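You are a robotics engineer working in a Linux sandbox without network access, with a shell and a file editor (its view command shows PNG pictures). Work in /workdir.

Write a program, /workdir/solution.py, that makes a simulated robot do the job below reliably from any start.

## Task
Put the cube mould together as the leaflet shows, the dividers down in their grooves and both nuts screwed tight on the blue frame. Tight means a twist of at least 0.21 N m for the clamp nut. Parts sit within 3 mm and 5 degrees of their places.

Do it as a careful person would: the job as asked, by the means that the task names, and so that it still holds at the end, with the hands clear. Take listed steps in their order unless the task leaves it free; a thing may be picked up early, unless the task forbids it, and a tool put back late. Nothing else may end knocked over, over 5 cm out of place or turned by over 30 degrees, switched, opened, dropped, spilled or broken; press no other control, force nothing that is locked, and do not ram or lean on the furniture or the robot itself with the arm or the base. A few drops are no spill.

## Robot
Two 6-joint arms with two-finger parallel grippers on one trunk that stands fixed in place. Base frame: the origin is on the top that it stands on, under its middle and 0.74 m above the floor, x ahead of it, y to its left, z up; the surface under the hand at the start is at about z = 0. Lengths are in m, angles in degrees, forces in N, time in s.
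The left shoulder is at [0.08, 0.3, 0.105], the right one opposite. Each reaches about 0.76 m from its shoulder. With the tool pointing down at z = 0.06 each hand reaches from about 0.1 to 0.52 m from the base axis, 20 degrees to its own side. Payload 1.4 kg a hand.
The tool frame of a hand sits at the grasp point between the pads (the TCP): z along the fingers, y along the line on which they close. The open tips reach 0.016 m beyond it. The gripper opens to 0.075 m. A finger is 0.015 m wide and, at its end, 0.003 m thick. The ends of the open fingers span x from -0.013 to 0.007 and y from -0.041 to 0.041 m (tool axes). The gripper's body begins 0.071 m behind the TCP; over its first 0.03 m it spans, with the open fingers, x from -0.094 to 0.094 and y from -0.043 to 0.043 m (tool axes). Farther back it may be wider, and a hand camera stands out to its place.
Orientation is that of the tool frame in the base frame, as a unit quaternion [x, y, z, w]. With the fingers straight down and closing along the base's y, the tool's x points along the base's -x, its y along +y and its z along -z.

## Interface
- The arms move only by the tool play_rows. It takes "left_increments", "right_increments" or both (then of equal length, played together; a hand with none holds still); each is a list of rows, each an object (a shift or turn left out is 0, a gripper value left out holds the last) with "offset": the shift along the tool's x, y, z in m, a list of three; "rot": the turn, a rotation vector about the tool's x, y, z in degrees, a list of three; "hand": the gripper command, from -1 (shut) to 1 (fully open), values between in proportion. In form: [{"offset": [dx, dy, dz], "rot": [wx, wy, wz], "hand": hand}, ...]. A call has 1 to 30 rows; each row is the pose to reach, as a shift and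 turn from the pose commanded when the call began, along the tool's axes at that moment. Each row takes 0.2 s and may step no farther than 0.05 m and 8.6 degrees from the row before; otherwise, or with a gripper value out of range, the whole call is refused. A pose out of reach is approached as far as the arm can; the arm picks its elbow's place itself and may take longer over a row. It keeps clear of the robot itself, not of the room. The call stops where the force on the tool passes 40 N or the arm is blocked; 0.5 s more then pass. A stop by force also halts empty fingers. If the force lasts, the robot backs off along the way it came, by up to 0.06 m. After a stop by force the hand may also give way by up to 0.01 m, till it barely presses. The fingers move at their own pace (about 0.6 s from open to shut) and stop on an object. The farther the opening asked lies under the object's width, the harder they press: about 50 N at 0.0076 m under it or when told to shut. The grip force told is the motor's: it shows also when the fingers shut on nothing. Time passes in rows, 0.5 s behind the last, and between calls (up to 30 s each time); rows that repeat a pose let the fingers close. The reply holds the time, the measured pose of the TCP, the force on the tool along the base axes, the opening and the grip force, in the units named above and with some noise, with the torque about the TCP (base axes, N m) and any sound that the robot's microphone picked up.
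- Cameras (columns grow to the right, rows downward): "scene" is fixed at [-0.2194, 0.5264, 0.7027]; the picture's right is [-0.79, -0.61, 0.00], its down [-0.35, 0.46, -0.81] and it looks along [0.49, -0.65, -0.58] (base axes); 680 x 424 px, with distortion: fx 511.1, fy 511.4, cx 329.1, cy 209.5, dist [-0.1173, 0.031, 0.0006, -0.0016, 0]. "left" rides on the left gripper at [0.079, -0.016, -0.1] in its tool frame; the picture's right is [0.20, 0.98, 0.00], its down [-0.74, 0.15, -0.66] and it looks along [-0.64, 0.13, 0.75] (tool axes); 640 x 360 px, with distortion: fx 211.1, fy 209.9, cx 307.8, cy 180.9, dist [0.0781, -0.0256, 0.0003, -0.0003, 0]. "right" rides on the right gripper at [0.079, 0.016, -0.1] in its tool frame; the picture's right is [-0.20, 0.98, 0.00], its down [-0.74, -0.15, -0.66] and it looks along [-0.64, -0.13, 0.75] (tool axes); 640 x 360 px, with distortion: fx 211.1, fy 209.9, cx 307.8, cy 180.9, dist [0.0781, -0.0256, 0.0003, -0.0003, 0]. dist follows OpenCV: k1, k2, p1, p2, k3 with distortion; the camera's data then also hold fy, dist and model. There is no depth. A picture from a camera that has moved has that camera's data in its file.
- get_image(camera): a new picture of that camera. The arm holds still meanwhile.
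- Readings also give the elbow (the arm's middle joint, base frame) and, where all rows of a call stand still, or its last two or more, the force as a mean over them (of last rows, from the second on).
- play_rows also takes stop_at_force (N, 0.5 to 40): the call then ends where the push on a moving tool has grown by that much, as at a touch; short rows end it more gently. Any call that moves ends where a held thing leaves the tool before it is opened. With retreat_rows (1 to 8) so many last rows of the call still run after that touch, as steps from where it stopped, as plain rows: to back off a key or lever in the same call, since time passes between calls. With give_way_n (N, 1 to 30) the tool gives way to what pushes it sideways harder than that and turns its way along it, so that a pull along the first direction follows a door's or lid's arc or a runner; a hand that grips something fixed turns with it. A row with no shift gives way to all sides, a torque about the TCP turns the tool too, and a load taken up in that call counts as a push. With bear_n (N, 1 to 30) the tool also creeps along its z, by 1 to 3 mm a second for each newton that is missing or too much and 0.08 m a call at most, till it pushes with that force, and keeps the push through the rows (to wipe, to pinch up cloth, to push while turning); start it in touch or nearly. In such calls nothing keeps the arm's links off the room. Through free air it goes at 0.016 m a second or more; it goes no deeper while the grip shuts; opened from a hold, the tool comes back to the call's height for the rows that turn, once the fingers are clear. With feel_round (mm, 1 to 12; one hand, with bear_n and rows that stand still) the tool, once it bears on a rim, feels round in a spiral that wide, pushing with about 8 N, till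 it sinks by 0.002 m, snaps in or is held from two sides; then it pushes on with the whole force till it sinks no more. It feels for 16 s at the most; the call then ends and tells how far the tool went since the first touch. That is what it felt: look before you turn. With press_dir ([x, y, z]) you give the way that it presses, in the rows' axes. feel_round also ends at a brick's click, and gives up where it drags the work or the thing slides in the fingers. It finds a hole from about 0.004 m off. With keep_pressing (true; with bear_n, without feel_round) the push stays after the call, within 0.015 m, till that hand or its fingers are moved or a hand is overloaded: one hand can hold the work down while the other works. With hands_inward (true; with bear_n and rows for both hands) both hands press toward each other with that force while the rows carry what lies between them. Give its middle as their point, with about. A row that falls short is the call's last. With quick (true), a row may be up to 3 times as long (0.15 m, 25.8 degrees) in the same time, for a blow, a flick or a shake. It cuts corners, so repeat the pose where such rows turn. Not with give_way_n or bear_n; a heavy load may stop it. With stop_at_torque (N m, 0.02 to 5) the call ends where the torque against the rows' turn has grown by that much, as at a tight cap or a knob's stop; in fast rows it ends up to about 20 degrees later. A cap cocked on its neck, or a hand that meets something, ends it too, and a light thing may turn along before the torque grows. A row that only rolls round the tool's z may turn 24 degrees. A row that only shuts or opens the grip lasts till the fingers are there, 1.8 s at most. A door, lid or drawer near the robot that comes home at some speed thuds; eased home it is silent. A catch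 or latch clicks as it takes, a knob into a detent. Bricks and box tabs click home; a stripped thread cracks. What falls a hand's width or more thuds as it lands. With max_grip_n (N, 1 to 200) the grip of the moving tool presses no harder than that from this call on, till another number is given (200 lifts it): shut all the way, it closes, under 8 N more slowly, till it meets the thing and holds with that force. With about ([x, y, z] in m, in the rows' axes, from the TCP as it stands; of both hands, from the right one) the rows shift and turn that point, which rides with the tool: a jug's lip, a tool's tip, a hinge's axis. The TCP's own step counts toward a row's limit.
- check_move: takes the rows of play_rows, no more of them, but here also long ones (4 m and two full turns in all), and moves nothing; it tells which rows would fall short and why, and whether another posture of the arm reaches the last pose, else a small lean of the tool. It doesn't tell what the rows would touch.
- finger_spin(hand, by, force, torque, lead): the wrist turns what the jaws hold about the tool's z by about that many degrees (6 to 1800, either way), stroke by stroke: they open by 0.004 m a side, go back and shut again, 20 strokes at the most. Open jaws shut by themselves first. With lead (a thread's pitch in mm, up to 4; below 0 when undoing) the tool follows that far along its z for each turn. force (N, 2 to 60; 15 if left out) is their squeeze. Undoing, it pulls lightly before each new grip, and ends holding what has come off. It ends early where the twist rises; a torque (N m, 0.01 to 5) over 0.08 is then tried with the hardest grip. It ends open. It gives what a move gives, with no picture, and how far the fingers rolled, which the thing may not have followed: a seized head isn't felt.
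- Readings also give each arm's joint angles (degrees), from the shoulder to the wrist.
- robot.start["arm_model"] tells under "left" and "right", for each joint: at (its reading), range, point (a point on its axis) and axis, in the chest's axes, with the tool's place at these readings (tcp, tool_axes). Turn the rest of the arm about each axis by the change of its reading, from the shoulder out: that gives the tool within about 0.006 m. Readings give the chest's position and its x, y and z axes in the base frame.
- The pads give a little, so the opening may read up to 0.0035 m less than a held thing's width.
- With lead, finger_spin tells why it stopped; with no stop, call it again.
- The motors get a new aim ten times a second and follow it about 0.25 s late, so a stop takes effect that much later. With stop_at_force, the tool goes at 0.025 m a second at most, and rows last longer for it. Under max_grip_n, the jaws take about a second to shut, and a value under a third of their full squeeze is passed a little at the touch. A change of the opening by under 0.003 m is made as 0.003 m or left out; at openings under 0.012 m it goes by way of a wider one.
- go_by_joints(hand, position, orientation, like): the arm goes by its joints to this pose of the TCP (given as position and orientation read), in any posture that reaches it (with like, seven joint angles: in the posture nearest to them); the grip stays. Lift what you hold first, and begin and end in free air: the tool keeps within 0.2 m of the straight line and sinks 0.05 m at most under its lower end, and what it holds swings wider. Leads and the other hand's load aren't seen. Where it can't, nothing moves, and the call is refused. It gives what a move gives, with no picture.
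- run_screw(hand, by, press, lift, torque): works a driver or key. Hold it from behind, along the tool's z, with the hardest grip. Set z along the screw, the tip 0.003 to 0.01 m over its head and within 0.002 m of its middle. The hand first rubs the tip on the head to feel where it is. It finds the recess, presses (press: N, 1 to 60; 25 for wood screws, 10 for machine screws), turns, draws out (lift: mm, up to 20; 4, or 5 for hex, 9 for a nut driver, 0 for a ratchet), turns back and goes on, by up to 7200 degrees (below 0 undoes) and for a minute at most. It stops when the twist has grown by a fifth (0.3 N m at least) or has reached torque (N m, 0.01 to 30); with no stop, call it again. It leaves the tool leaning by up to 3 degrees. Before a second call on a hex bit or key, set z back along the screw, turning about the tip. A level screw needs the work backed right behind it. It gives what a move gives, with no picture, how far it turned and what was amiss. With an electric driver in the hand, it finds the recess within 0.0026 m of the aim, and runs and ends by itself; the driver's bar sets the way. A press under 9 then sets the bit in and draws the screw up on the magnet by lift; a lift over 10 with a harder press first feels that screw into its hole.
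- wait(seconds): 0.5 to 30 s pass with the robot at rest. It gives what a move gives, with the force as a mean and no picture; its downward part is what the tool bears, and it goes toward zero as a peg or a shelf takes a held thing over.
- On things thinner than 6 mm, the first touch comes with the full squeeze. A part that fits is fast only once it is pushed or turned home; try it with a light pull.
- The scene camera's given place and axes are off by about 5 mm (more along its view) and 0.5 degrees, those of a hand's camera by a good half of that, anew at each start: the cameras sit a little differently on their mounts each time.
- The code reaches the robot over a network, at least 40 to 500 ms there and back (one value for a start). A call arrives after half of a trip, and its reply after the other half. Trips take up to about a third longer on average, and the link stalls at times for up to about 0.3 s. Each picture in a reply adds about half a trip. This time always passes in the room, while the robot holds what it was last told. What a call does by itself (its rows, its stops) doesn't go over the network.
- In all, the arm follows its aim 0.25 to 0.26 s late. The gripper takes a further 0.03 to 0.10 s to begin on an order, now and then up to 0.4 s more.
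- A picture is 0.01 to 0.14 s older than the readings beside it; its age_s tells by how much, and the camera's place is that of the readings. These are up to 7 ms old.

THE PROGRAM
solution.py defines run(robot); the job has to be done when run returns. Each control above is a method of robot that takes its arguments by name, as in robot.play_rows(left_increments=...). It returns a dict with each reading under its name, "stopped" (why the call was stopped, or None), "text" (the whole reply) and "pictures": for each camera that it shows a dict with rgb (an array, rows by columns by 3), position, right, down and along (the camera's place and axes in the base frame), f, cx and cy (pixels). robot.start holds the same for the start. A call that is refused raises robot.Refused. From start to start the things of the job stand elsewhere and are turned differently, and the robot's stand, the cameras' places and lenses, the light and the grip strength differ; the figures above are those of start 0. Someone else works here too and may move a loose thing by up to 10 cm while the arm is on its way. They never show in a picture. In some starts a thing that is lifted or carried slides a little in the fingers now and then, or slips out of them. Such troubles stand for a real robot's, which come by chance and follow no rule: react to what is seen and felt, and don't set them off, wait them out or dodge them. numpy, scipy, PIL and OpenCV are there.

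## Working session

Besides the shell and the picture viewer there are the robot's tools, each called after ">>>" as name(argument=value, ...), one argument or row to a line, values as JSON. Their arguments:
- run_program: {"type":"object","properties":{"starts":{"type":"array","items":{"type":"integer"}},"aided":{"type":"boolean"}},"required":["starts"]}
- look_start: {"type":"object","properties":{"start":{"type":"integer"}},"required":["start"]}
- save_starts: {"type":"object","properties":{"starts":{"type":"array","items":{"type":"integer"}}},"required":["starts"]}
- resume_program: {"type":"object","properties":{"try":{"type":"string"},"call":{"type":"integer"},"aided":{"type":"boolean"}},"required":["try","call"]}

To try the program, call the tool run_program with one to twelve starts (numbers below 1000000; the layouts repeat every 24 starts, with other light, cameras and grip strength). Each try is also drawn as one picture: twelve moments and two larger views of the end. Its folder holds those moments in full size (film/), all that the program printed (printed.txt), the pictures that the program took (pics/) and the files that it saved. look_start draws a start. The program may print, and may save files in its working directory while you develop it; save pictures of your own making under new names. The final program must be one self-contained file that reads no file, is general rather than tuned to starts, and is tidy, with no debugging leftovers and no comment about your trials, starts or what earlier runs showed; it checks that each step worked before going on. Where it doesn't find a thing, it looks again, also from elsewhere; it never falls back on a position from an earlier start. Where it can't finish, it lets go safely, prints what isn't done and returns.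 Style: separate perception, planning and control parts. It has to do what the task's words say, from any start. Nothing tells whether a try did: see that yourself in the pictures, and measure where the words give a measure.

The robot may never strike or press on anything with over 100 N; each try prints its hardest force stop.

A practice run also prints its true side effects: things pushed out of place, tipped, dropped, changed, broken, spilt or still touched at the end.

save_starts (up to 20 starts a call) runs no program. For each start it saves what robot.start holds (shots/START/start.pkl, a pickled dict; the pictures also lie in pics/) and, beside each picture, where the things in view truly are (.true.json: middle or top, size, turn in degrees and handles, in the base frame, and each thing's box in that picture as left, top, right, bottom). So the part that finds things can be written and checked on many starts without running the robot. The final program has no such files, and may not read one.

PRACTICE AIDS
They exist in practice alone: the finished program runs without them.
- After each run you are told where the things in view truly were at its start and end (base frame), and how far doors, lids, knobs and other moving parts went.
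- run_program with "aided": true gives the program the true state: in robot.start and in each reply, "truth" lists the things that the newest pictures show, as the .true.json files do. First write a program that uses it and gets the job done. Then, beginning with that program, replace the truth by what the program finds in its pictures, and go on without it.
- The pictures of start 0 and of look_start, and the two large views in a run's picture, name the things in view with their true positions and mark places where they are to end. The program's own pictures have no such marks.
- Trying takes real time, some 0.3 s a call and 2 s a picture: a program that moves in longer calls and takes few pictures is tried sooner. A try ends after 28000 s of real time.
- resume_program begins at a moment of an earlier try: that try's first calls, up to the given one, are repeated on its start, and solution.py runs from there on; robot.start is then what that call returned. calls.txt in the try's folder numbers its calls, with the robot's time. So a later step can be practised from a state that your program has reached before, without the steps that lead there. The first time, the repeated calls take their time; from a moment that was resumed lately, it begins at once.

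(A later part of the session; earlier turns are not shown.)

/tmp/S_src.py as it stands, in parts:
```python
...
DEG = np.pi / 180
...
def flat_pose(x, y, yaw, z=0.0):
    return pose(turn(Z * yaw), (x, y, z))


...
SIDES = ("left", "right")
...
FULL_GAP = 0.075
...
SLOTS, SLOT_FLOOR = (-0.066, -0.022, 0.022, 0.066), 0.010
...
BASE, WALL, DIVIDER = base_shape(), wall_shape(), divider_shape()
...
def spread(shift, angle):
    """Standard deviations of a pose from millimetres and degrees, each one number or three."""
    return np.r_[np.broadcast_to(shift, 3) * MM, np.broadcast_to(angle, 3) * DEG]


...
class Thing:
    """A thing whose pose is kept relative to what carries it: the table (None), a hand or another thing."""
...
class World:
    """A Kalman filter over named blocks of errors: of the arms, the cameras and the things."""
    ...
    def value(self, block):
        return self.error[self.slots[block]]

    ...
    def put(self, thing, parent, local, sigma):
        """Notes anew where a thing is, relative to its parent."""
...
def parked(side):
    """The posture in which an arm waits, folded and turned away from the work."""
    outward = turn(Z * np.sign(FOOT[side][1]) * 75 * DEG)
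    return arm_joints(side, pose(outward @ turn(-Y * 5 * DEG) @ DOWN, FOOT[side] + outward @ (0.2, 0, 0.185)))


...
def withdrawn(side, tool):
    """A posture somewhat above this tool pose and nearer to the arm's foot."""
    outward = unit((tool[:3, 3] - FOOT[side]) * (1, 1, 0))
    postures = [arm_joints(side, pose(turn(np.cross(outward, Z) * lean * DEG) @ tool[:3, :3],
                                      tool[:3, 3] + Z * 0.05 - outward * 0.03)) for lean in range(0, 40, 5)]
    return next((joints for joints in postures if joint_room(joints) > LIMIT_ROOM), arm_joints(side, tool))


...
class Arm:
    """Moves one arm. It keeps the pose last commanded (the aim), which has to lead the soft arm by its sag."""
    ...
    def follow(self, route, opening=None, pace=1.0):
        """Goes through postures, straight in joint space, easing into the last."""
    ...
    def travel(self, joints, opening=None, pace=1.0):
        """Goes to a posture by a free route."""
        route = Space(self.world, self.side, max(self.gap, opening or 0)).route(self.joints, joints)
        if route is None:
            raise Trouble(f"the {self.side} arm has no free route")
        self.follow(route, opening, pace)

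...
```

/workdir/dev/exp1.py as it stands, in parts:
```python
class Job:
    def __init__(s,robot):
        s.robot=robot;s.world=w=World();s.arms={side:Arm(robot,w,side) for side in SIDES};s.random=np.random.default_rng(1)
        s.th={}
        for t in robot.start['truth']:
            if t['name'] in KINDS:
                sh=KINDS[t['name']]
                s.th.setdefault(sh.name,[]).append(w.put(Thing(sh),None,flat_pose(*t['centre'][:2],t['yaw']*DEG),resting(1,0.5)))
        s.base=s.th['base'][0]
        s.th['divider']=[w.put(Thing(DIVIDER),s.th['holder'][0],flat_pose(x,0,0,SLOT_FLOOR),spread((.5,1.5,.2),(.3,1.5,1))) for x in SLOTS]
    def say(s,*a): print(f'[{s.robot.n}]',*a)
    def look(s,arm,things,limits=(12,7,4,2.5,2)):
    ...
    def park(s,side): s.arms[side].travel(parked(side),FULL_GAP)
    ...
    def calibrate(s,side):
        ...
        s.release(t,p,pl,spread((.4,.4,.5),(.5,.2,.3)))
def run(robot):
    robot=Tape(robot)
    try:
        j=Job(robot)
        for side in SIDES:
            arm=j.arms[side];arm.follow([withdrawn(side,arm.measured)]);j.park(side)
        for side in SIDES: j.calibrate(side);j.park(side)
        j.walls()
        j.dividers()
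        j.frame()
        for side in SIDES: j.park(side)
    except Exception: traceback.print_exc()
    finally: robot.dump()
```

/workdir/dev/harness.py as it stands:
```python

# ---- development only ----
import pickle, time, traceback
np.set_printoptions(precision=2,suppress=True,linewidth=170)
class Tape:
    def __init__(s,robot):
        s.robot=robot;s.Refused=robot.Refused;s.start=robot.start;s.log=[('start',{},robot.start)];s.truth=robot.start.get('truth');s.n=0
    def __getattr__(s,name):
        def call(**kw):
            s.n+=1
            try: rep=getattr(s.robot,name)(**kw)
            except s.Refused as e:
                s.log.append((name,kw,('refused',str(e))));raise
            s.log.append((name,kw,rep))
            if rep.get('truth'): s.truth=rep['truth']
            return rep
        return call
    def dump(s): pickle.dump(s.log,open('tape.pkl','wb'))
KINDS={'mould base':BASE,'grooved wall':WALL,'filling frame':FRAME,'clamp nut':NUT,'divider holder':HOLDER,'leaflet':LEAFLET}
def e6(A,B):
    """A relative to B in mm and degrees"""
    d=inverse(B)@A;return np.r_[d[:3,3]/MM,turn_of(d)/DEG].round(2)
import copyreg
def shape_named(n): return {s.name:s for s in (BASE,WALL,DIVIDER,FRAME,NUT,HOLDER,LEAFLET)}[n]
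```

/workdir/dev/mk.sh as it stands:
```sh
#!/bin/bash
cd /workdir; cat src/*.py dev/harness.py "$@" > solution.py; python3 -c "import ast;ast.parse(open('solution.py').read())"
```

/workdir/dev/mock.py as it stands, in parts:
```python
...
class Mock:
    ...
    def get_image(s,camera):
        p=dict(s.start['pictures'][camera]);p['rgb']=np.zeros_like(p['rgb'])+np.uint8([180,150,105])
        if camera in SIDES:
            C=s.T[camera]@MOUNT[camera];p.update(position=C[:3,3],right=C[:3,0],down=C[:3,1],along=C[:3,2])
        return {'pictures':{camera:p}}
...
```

```bash
cd /workdir && python3 - <<'E'
s=open('dev/exp1.py').read()
s=s[:s.index('def run(robot):')]
s=s.replace("s.th['divider']=[w.put(Thing(DIVIDER),s.th['holder'][0],flat_pose(x,0,0,SLOT_FLOOR),spread((.5,1.5,.2),(.3,1.5,1))) for x in SLOTS]","s.th['divider']=[w.put(Thing(DIVIDER),s.th['holder'][0],flat_pose(x,0,0,SLOT_FLOOR),spread((.5,1.5,.2),(.3,1.5,1))) for x in SLOTS if 'holder' in s.th]")
s=s.replace("def say(s,*a): print(f'[{s.robot.n}]',*a)","def say(s,*a): pass")
s+='''
def run(robot):
    robot=Tape(robot)
    try:
        w=World();arms={side:Arm(robot,w,side) for side in SIDES}
        for side in SIDES:
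            arm=arms[side];arm.follow([withdrawn(side,arm.measured)]);arm.travel(parked(side),FULL_GAP)
        robot.get_image(camera='scene')
        T=list(robot.start['truth'])
        for t in robot.truth:
            if not any(u['name']==t['name'] and np.allclose(u['centre'],t['centre'],atol=2e-3) for u in T): T.append(t)
        robot.start['truth']=T
        last=[e for e in robot.log if e[0]=='play_rows'][-1][2]
        for k in last:
            if k.startswith(('left_','right_')): robot.start=dict(robot.start);robot.start[k]=last[k]
        j=Job(robot)
        for side in SIDES: j.arms[side].aim=arms[side].aim
        for side in SIDES: j.calibrate(side);j.park(side)
        print('ok',len(T),[(j.world.value((side,'zero'))/DEG).round(1) for side in SIDES])
    except Exception: traceback.print_exc()
    finally: robot.dump()
'''
open('dev/exp4.py','w').write(s)
E
dev/mk.sh dev/exp4.py
```

```text
(no output)
```

>>> run_program(
  starts=[24,25,26,27,28,29,30,31,32,33,34,35],
  aided=true,
)

```text
start 24: the program ran to its end; ended at 58 s after 24 calls; force stops 0; side effects: none; picture: runs/013_start24/film.png
truly, at the start (base frame, m): mould base middle [0.215, -0.244, 0.047], turned -106.0 degrees; grooved wall middle [0.313, 0.184, 0.025], turned 15.0 degrees; grooved wall middle [0.232, 0.069, 0.025], turned -7.0 degrees; mould divider middle [0.281, -0.502, 0.035], turned -126.0 degrees; mould divider middle [0.255, -0.537, 0.035], turned -126.0 degrees; mould divider middle [0.23, -0.573, 0.035], turned -126.0 degrees; mould divider middle [0.204, -0.608, 0.035], turned -126.0 degrees; filling frame middle [0.415, -0.386, 0.006], turned -100.0 degrees; clamp nut middle [0.405, 0.025, 0.008], turned -39.0 degrees; clamp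 nut middle [0.4, -0.168, 0.008], turned 137.0 degrees; leaflet middle [0.598, -0.259, 0.133], turned -91.0 degrees; divider holder middle [0.242, -0.555, 0.011], turned -126.0 degrees
truly, at the end (base frame, m): mould base middle [0.215, -0.244, 0.047], turned -106.0 degrees; grooved wall middle [0.313, 0.184, 0.025], turned 15.0 degrees; grooved wall middle [0.232, 0.069, 0.025], turned -7.0 degrees; mould divider middle [0.281, -0.502, 0.035], turned -126.0 degrees; mould divider middle [0.255, -0.537, 0.035], turned -126.0 degrees; mould divider middle [0.23, -0.573, 0.035], turned -126.0 degrees; mould divider middle [0.204, -0.608, 0.035], turned -126.0 degrees; filling frame middle [0.415, -0.386, 0.006], turned -100.0 degrees; clamp nut middle [0.405, 0.025, 0.008], turned -39.0 degrees; clamp nut middle [0.4, -0.168, 0.008], turned 137.0 degrees; divider holder middle [0.242, -0.555, 0.011], turned -126.0 degrees
ok 12 [array([0.3, 0.5, 0.2, 2.7, 1.5, 4.5]), array([ 0.8, -0.1, -0.6, -0.1, -1.1, -1.3])]

start 25: the program ran to its end; ended at 56 s after 23 calls; force stops 0; side effects: none; picture: runs/013_start25/film.png
truly, at the start (base frame, m): mould base middle [0.333, -0.265, 0.047], turned 133.0 degrees; grooved wall middle [0.503, 0.125, 0.025], turned -15.0 degrees; grooved wall middle [0.138, 0.014, 0.025], turned -99.0 degrees; mould divider middle [0.178, -0.46, 0.035], turned -67.0 degrees; mould divider middle [0.195, -0.5, 0.035], turned -67.0 degrees; mould divider middle [0.213, -0.541, 0.035], turned -67.0 degrees; mould divider middle [0.23, -0.581, 0.035], turned -67.0 degrees; filling frame middle [0.377, -0.597, 0.006], turned -72.0 degrees; clamp nut middle [0.451, -0.045, 0.008], turned -11.0 degrees; clamp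 nut middle [0.341, -0.022, 0.008], turned 24.0 degrees; leaflet middle [0.604, -0.25, 0.133], turned -90.0 degrees; divider holder middle [0.204, -0.52, 0.011], turned -67.0 degrees
truly, at the end (base frame, m): mould base middle [0.333, -0.265, 0.047], turned 133.0 degrees; grooved wall middle [0.503, 0.125, 0.025], turned -15.0 degrees; grooved wall middle [0.138, 0.014, 0.025], turned -99.0 degrees; mould divider middle [0.178, -0.46, 0.035], turned -67.0 degrees; mould divider middle [0.195, -0.5, 0.035], turned -67.0 degrees; mould divider middle [0.213, -0.541, 0.035], turned -67.0 degrees; mould divider middle [0.23, -0.581, 0.035], turned -67.0 degrees; filling frame middle [0.377, -0.597, 0.006], turned -72.0 degrees; clamp nut middle [0.451, -0.045, 0.008], turned -11.0 degrees; clamp nut middle [0.341, -0.022, 0.008], turned 24.0 degrees; divider holder middle [0.204, -0.52, 0.011], turned -67.0 degrees
ok 12 [array([ 1.1,  0.4, -0.3,  4.3, -1. , -0.2]), array([ 1. , -0.5,  0.1,  0.4, -2.3, -1.2])]

start 26: the program ran to its end; ended at 34 s after 14 calls; force stops 0; side effects: none; picture: runs/013_start26/film.png
truly, at the start (base frame, m): mould base middle [0.395, 0.221, 0.047], turned 22.0 degrees; grooved wall middle [0.707, 0.228, 0.025], turned 153.0 degrees; grooved wall middle [0.495, 0.543, 0.025], turned -175.0 degrees; mould divider middle [0.219, 0.097, 0.035], turned -132.0 degrees; mould divider middle [0.19, 0.064, 0.035], turned -132.0 degrees; mould divider middle [0.16, 0.031, 0.035], turned -132.0 degrees; mould divider middle [0.131, -0.001, 0.035], turned -132.0 degrees; filling frame middle [0.202, -0.123, 0.006], turned -135.0 degrees; clamp nut middle [0.33, 0.384, 0.008], turned 43.0 degrees; clamp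 nut middle [0.586, 0.324, 0.008], turned 46.0 degrees; leaflet middle [0.535, -0.027, 0.133], turned -138.0 degrees; divider holder middle [0.175, 0.048, 0.011], turned -132.0 degrees
truly, at the end (base frame, m): mould base middle [0.395, 0.221, 0.047], turned 22.0 degrees; grooved wall middle [0.707, 0.228, 0.025], turned 153.0 degrees; grooved wall middle [0.495, 0.543, 0.025], turned -175.0 degrees; mould divider middle [0.219, 0.097, 0.035], turned -132.0 degrees; mould divider middle [0.19, 0.064, 0.035], turned -132.0 degrees; mould divider middle [0.16, 0.031, 0.035], turned -132.0 degrees; mould divider middle [0.131, -0.001, 0.035], turned -132.0 degrees; filling frame middle [0.202, -0.123, 0.006], turned -135.0 degrees; clamp nut middle [0.33, 0.384, 0.008], turned 43.0 degrees; clamp nut middle [0.586, 0.324, 0.008], turned 46.0 degrees
Traceback (most recent call last):
  File "solution.py", line 1290, in run
    for side in SIDES: j.calibrate(side);j.park(side)
                       ~~~~~~~~~~~^^^^^^
  File "solution.py", line 1156, in calibrate
    arm.travel(c[0] if k==0 else max(c,key=lambda q:min(np.abs(q-p)@(1,1,1,1,2,1) for p in seen)))
    ~~~~~~~~~~^^^^^^^^^^^^^^^^^^^^^^^^^^^^^^^^^^^^^^^^^^^^^^^^^^^^^^^^^^^^^^^^^^^^^^^^^^^^^^^^^^^^
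  File "solution.py", line 1073, in travel
    raise Trouble(f"the {self.side} arm has no free route")
<run_path>.Trouble: the right arm has no free route

start 27: the program ran to its end; ended at 48 s after 23 calls; force stops 0; side effects: none; picture: runs/013_start27/film.png
truly, at the start (base frame, m): mould base middle [0.274, -0.324, 0.047], turned 8.0 degrees; grooved wall middle [0.444, 0.089, 0.025], turned -39.0 degrees; grooved wall middle [0.145, 0.009, 0.025], turned -70.0 degrees; mould divider middle [0.197, -0.505, 0.035], turned -66.0 degrees; mould divider middle [0.215, -0.546, 0.035], turned -66.0 degrees; mould divider middle [0.233, -0.586, 0.035], turned -66.0 degrees; filling frame middle [0.528, -0.602, 0.006], turned -39.0 degrees; clamp nut middle [0.38, -0.145, 0.008], turned -175.0 degrees; clamp nut middle [0.386, -0.196, 0.008], turned 111.0 degrees; leaflet middle [0.604, -0.253, 0.133], turned -88.0 degrees; divider holder middle [0.206, -0.525, 0.011], turned -66.0 degrees
truly, at the end (base frame, m): mould base middle [0.274, -0.324, 0.047], turned 8.0 degrees; grooved wall middle [0.444, 0.089, 0.025], turned -39.0 degrees; grooved wall middle [0.145, 0.009, 0.025], turned -70.0 degrees; mould divider middle [0.18, -0.465, 0.035], turned -66.0 degrees; mould divider middle [0.197, -0.505, 0.035], turned -66.0 degrees; mould divider middle [0.215, -0.546, 0.035], turned -66.0 degrees; mould divider middle [0.233, -0.586, 0.035], turned -66.0 degrees; filling frame middle [0.528, -0.602, 0.006], turned -39.0 degrees; clamp nut middle [0.38, -0.145, 0.008], turned -175.0 degrees; clamp nut middle [0.386, -0.196, 0.008], turned 111.0 degrees; divider holder middle [0.206, -0.525, 0.011], turned -66.0 degrees
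ok 12 [array([ 0.1,  0.1,  0. , -0.6, -1.4, -1.6]), array([-0.5,  0.5, -0.6,  3.5, -0.5, -4.5])]

start 28: the program ran to its end; ended at 58 s after 23 calls; force stops 0; side effects: none; picture: runs/013_start28/film.png
truly, at the start (base frame, m): mould base middle [0.238, -0.1, 0.047], turned 157.0 degrees; grooved wall middle [0.351, 0.144, 0.025], turned -119.0 degrees; grooved wall middle [0.229, 0.213, 0.025], turned 104.0 degrees; mould divider middle [0.256, -0.283, 0.035], turned -81.0 degrees; mould divider middle [0.263, -0.326, 0.035], turned -81.0 degrees; mould divider middle [0.27, -0.37, 0.035], turned -81.0 degrees; mould divider middle [0.276, -0.413, 0.035], turned -81.0 degrees; filling frame middle [0.42, -0.514, 0.006], turned -176.0 degrees; clamp nut middle [0.091, 0.128, 0.008], turned 178.0 degrees; divider holder middle [0.266, -0.348, 0.011], turned -81.0 degrees; leaflet middle [0.546, -0.078, 0.133], turned -93.0 degrees
truly, at the end (base frame, m): mould base middle [0.238, -0.1, 0.047], turned 157.0 degrees; grooved wall middle [0.351, 0.144, 0.025], turned -119.0 degrees; grooved wall middle [0.229, 0.213, 0.025], turned 104.0 degrees; mould divider middle [0.256, -0.283, 0.035], turned -81.0 degrees; mould divider middle [0.263, -0.326, 0.035], turned -81.0 degrees; mould divider middle [0.27, -0.37, 0.035], turned -81.0 degrees; mould divider middle [0.276, -0.413, 0.035], turned -81.0 degrees; filling frame middle [0.42, -0.514, 0.006], turned -176.0 degrees; clamp nut middle [0.52, 0.211, 0.008], turned 15.0 degrees; clamp nut middle [0.091, 0.128, 0.008], turned 178.0 degrees; divider holder middle [0.266, -0.348, 0.011], turned -81.0 degrees
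ok 12 [array([ 1. , -0.2, -0. , -0.5, -1.9,  1.9]), array([-1.3,  0.1, -1.5,  1.8, -0.1, -0.7])]

start 29: the program ran to its end; ended at 67 s after 23 calls; force stops 0; side effects: none; picture: runs/013_start29/film.png
truly, at the start (base frame, m): mould base middle [0.311, -0.266, 0.047], turned 131.0 degrees; grooved wall middle [0.488, 0.106, 0.025], turned 170.0 degrees; grooved wall middle [0.127, 0.086, 0.025], turned 86.0 degrees; mould divider middle [0.172, -0.519, 0.035], turned -124.0 degrees; mould divider middle [0.147, -0.556, 0.035], turned -124.0 degrees; mould divider middle [0.123, -0.593, 0.035], turned -124.0 degrees; filling frame middle [0.465, -0.593, 0.006], turned 26.0 degrees; clamp nut middle [0.287, -0.021, 0.008], turned 34.0 degrees; clamp nut middle [0.269, -0.081, 0.008], turned -156.0 degrees; leaflet middle [0.567, -0.242, 0.133], turned -90.0 degrees; divider holder middle [0.16, -0.538, 0.011], turned -124.0 degrees
truly, at the end (base frame, m): mould base middle [0.311, -0.266, 0.047], turned 131.0 degrees; grooved wall middle [0.488, 0.106, 0.025], turned 170.0 degrees; grooved wall middle [0.127, 0.086, 0.025], turned 86.0 degrees; mould divider middle [0.196, -0.483, 0.035], turned -124.0 degrees; mould divider middle [0.172, -0.519, 0.035], turned -124.0 degrees; mould divider middle [0.147, -0.556, 0.035], turned -124.0 degrees; mould divider middle [0.123, -0.593, 0.035], turned -124.0 degrees; filling frame middle [0.465, -0.593, 0.006], turned 26.0 degrees; clamp nut middle [0.287, -0.021, 0.008], turned 34.0 degrees; clamp nut middle [0.269, -0.081, 0.008], turned -156.0 degrees; divider holder middle [0.16, -0.538, 0.011], turned -124.0 degrees
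ok 12 [array([ 0.7,  0.2,  0.4,  1.6, -0.5,  2.5]), array([ 0.2, -0.1,  0.3,  1.6,  1.7,  0.6])]

start 30: the program ran to its end; ended at 53 s after 24 calls; force stops 0; side effects: none; picture: runs/013_start30/film.png
truly, at the start (base frame, m): mould base middle [0.255, -0.07, 0.047], turned -76.0 degrees; grooved wall middle [0.405, 0.237, 0.025], turned 169.0 degrees; grooved wall middle [0.231, 0.258, 0.025], turned -88.0 degrees; mould divider middle [0.231, -0.303, 0.035], turned -113.0 degrees; mould divider middle [0.213, -0.343, 0.035], turned -113.0 degrees; mould divider middle [0.196, -0.384, 0.035], turned -113.0 degrees; mould divider middle [0.179, -0.424, 0.035], turned -113.0 degrees; filling frame middle [0.504, -0.424, 0.006], turned -143.0 degrees; clamp nut middle [0.156, 0.138, 0.008], turned -92.0 degrees; clamp nut middle [0.387, -0.049, 0.008], turned -168.0 degrees; divider holder middle [0.205, -0.364, 0.011], turned -113.0 degrees; leaflet middle [0.605, -0.058, 0.133], turned -89.0 degrees
truly, at the end (base frame, m): mould base middle [0.255, -0.07, 0.047], turned -76.0 degrees; grooved wall middle [0.405, 0.237, 0.025], turned 169.0 degrees; grooved wall middle [0.231, 0.258, 0.025], turned -88.0 degrees; mould divider middle [0.231, -0.303, 0.035], turned -113.0 degrees; mould divider middle [0.213, -0.343, 0.035], turned -113.0 degrees; mould divider middle [0.196, -0.384, 0.035], turned -113.0 degrees; mould divider middle [0.179, -0.424, 0.035], turned -113.0 degrees; filling frame middle [0.504, -0.424, 0.006], turned -143.0 degrees; clamp nut middle [0.156, 0.138, 0.008], turned -92.0 degrees; clamp nut middle [0.387, -0.049, 0.008], turned -168.0 degrees; divider holder middle [0.205, -0.364, 0.011],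 turned -113.0 degrees
ok 12 [array([ 0. ,  0.5, -0. ,  0.7, -1.1, -4. ]), array([-0.1, -0. , -1.4,  4.4, -1.5, -0.7])]

start 31: the program ran to its end; ended at 50 s after 23 calls; force stops 0; side effects: none; picture: runs/013_start31/film.png
truly, at the start (base frame, m): mould base middle [0.304, -0.065, 0.047], turned -95.0 degrees; grooved wall middle [0.232, 0.256, 0.025], turned 85.0 degrees; grooved wall middle [0.44, 0.267, 0.025], turned -4.0 degrees; mould divider middle [0.232, -0.255, 0.035], turned -103.0 degrees; mould divider middle [0.202, -0.384, 0.035], turned -103.0 degrees; filling frame middle [0.374, -0.45, 0.006], turned -92.0 degrees; clamp nut middle [0.409, -0.094, 0.008], turned 112.0 degrees; clamp nut middle [0.091, 0.116, 0.008], turned 162.0 degrees; divider holder middle [0.217, -0.32, 0.011], turned -103.0 degrees; leaflet middle [0.601, -0.037, 0.133], turned -93.0 degrees
truly, at the end (base frame, m): mould base middle [0.304, -0.065, 0.047], turned -95.0 degrees; grooved wall middle [0.232, 0.256, 0.025], turned 85.0 degrees; grooved wall middle [0.44, 0.267, 0.025], turned -4.0 degrees; mould divider middle [0.232, -0.255, 0.035], turned -103.0 degrees; mould divider middle [0.222, -0.298, 0.035], turned -103.0 degrees; mould divider middle [0.212, -0.341, 0.035], turned -103.0 degrees; mould divider middle [0.202, -0.384, 0.035], turned -103.0 degrees; filling frame middle [0.374, -0.45, 0.006], turned -92.0 degrees; clamp nut middle [0.409, -0.094, 0.008], turned 112.0 degrees; clamp nut middle [0.091, 0.116, 0.008], turned 162.0 degrees; divider holder middle [0.217, -0.32, 0.011], turned -103.0 degrees
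ok 12 [array([-0.6,  0.4,  0.5,  1.2,  3.4, -4. ]), array([ 0.2,  0.5,  0.6,  0.1, -0.7,  0.1])]

start 32: the program ran to its end; ended at 49 s after 23 calls; force stops 0; side effects: none; picture: runs/013_start32/film.png
truly, at the start (base frame, m): mould base middle [0.242, 0.115, 0.047], turned 160.0 degrees; grooved wall middle [0.449, 0.169, 0.025], turned 97.0 degrees; grooved wall middle [0.253, 0.383, 0.025], turned 4.0 degrees; mould divider middle [0.26, -0.171, 0.035], turned -90.0 degrees; mould divider middle [0.261, -0.215, 0.035], turned -90.0 degrees; mould divider middle [0.261, -0.259, 0.035], turned -90.0 degrees; mould divider middle [0.261, -0.303, 0.035], turned -90.0 degrees; filling frame middle [0.456, -0.366, 0.006], turned 138.0 degrees; clamp nut middle [0.506, 0.409, 0.008], turned 156.0 degrees; clamp nut middle [0.361, 0.312, 0.008], turned 3.0 degrees; divider holder middle [0.261, -0.237, 0.011], turned -90.0 degrees; leaflet middle [0.601, 0.147, 0.133], turned -88.0 degrees
truly, at the end (base frame, m): mould base middle [0.242, 0.115, 0.047], turned 160.0 degrees; grooved wall middle [0.449, 0.169, 0.025], turned 97.0 degrees; grooved wall middle [0.253, 0.383, 0.025], turned 4.0 degrees; mould divider middle [0.26, -0.171, 0.035], turned -90.0 degrees; mould divider middle [0.261, -0.215, 0.035], turned -90.0 degrees; mould divider middle [0.261, -0.259, 0.035], turned -90.0 degrees; mould divider middle [0.261, -0.303, 0.035], turned -90.0 degrees; filling frame middle [0.456, -0.366, 0.006], turned 138.0 degrees; clamp nut middle [0.506, 0.409, 0.008], turned 156.0 degrees; clamp nut middle [0.361, 0.312, 0.008], turned 3.0 degrees; divider holder middle [0.261, -0.237, 0.011], turned -90.0 degrees
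ok 12 [array([ 1.1,  0.3, -0.1,  0.7,  1. ,  0.1]), array([-2.4,  1.6, -0.1,  0.1, -0.3,  1.8])]

start 33: the program ran to its end; ended at 48 s after 23 calls; force stops 0; side effects: none; picture: runs/013_start33/film.png
truly, at the start (base frame, m): mould base middle [0.239, -0.02, 0.047], turned 83.0 degrees; grooved wall middle [0.369, 0.382, 0.025], turned 113.0 degrees; grooved wall middle [0.109, 0.064, 0.025], turned 95.0 degrees; mould divider middle [0.231, -0.216, 0.035], turned -73.0 degrees; mould divider middle [0.243, -0.258, 0.035], turned -73.0 degrees; mould divider middle [0.256, -0.301, 0.035], turned -73.0 degrees; mould divider middle [0.268, -0.343, 0.035], turned -73.0 degrees; filling frame middle [0.458, -0.369, 0.006], turned -71.0 degrees; clamp nut middle [0.233, 0.213, 0.008], turned -41.0 degrees; clamp nut middle [0.403, 0.089, 0.008], turned -95.0 degrees; divider holder middle [0.249, -0.279, 0.011], turned -73.0 degrees; leaflet middle [0.559, 0.001, 0.133], turned -90.0 degrees
truly, at the end (base frame, m): mould base middle [0.239, -0.02, 0.047], turned 83.0 degrees; grooved wall middle [0.369, 0.382, 0.025], turned 113.0 degrees; grooved wall middle [0.109, 0.064, 0.025], turned 95.0 degrees; mould divider middle [0.231, -0.216, 0.035], turned -73.0 degrees; mould divider middle [0.243, -0.258, 0.035], turned -73.0 degrees; mould divider middle [0.256, -0.301, 0.035], turned -73.0 degrees; mould divider middle [0.268, -0.343, 0.035], turned -73.0 degrees; filling frame middle [0.458, -0.369, 0.006], turned -71.0 degrees; clamp nut middle [0.233, 0.213, 0.008], turned -41.0 degrees; clamp nut middle [0.403, 0.089, 0.008], turned -95.0 degrees; divider holder middle [0.249, -0.279, 0.011], turned -73.0 degrees
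ok 12 [array([ 0.8,  0.5,  0.5,  2.1, -0. ,  0.4]), array([ 0.4,  0.7, -0.1,  0.2, -2.5,  3.6])]

start 34: the program ran to its end; ended at 43 s after 23 calls; force stops 0; side effects: none; picture: runs/013_start34/film.png
truly, at the start (base frame, m): mould base middle [0.295, -0.058, 0.047], turned 72.0 degrees; grooved wall middle [0.42, 0.206, 0.025], turned 89.0 degrees; grooved wall middle [0.217, 0.229, 0.025], turned -106.0 degrees; mould divider middle [0.264, -0.302, 0.035], turned -95.0 degrees; mould divider middle [0.26, -0.346, 0.035], turned -95.0 degrees; mould divider middle [0.257, -0.39, 0.035], turned -95.0 degrees; mould divider middle [0.253, -0.433, 0.035], turned -95.0 degrees; filling frame middle [0.468, -0.38, 0.006], turned -3.0 degrees; clamp nut middle [0.309, 0.149, 0.008], turned 120.0 degrees; clamp nut middle [0.546, 0.235, 0.008], turned 31.0 degrees; divider holder middle [0.259, -0.368, 0.011], turned -95.0 degrees; leaflet middle [0.572, -0.098, 0.133], turned -92.0 degrees
truly, at the end (base frame, m): mould base middle [0.295, -0.058, 0.047], turned 72.0 degrees; grooved wall middle [0.42, 0.206, 0.025], turned 89.0 degrees; grooved wall middle [0.217, 0.229, 0.025], turned -106.0 degrees; mould divider middle [0.264, -0.302, 0.035], turned -95.0 degrees; mould divider middle [0.26, -0.346, 0.035], turned -95.0 degrees; mould divider middle [0.257, -0.39, 0.035], turned -95.0 degrees; mould divider middle [0.253, -0.433, 0.035], turned -95.0 degrees; filling frame middle [0.468, -0.38, 0.006], turned -3.0 degrees; clamp nut middle [0.309, 0.149, 0.008], turned 120.0 degrees; clamp nut middle [0.546, 0.235, 0.008], turned 31.0 degrees; divider holder middle [0.259, -0.368, 0.011], turned -95.0 degrees
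ok 12 [array([-0.4, -0.4,  0.8, -0.5,  1.6, -1.1]), array([-0.4,  0.7, -0.2,  2.9, -0.7,  1.6])]

start 35: the program ran to its end; ended at 63 s after 24 calls; force stops 0; side effects: none; picture: runs/013_start35/film.png
truly, at the start (base frame, m): mould base middle [0.296, -0.095, 0.047], turned 101.0 degrees; grooved wall middle [0.454, 0.23, 0.025], turned -162.0 degrees; grooved wall middle [0.223, 0.252, 0.025], turned -88.0 degrees; mould divider middle [0.153, -0.394, 0.035], turned -59.0 degrees; mould divider middle [0.176, -0.432, 0.035], turned -59.0 degrees; mould divider middle [0.198, -0.47, 0.035], turned -59.0 degrees; mould divider middle [0.22, -0.508, 0.035], turned -59.0 degrees; filling frame middle [0.388, -0.564, 0.006], turned -90.0 degrees; clamp nut middle [0.137, 0.01, 0.008], turned -24.0 degrees; clamp nut middle [0.103, -0.091, 0.008], turned -133.0 degrees; divider holder middle [0.187, -0.451, 0.011], turned -59.0 degrees; leaflet middle [0.547, -0.057, 0.133], turned -98.0 degrees
truly, at the end (base frame, m): mould base middle [0.296, -0.095, 0.047], turned 101.0 degrees; grooved wall middle [0.454, 0.23, 0.025], turned -162.0 degrees; grooved wall middle [0.223, 0.252, 0.025], turned -88.0 degrees; mould divider middle [0.153, -0.394, 0.035], turned -59.0 degrees; mould divider middle [0.176, -0.432, 0.035], turned -59.0 degrees; mould divider middle [0.198, -0.47, 0.035], turned -59.0 degrees; mould divider middle [0.22, -0.508, 0.035], turned -59.0 degrees; filling frame middle [0.388, -0.564, 0.006], turned -90.0 degrees; clamp nut middle [0.137, 0.01, 0.008], turned -24.0 degrees; clamp nut middle [0.103, -0.091, 0.008], turned -133.0 degrees; divider holder middle [0.187, -0.451, 0.011], turned -59.0 degrees
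ok 12 [array([ 0.1,  0.5, -0.3, -0.6, -0.8,  1.6]), array([-0.2,  0.3,  0.2, -1.1, -0.2,  5.1])]
```

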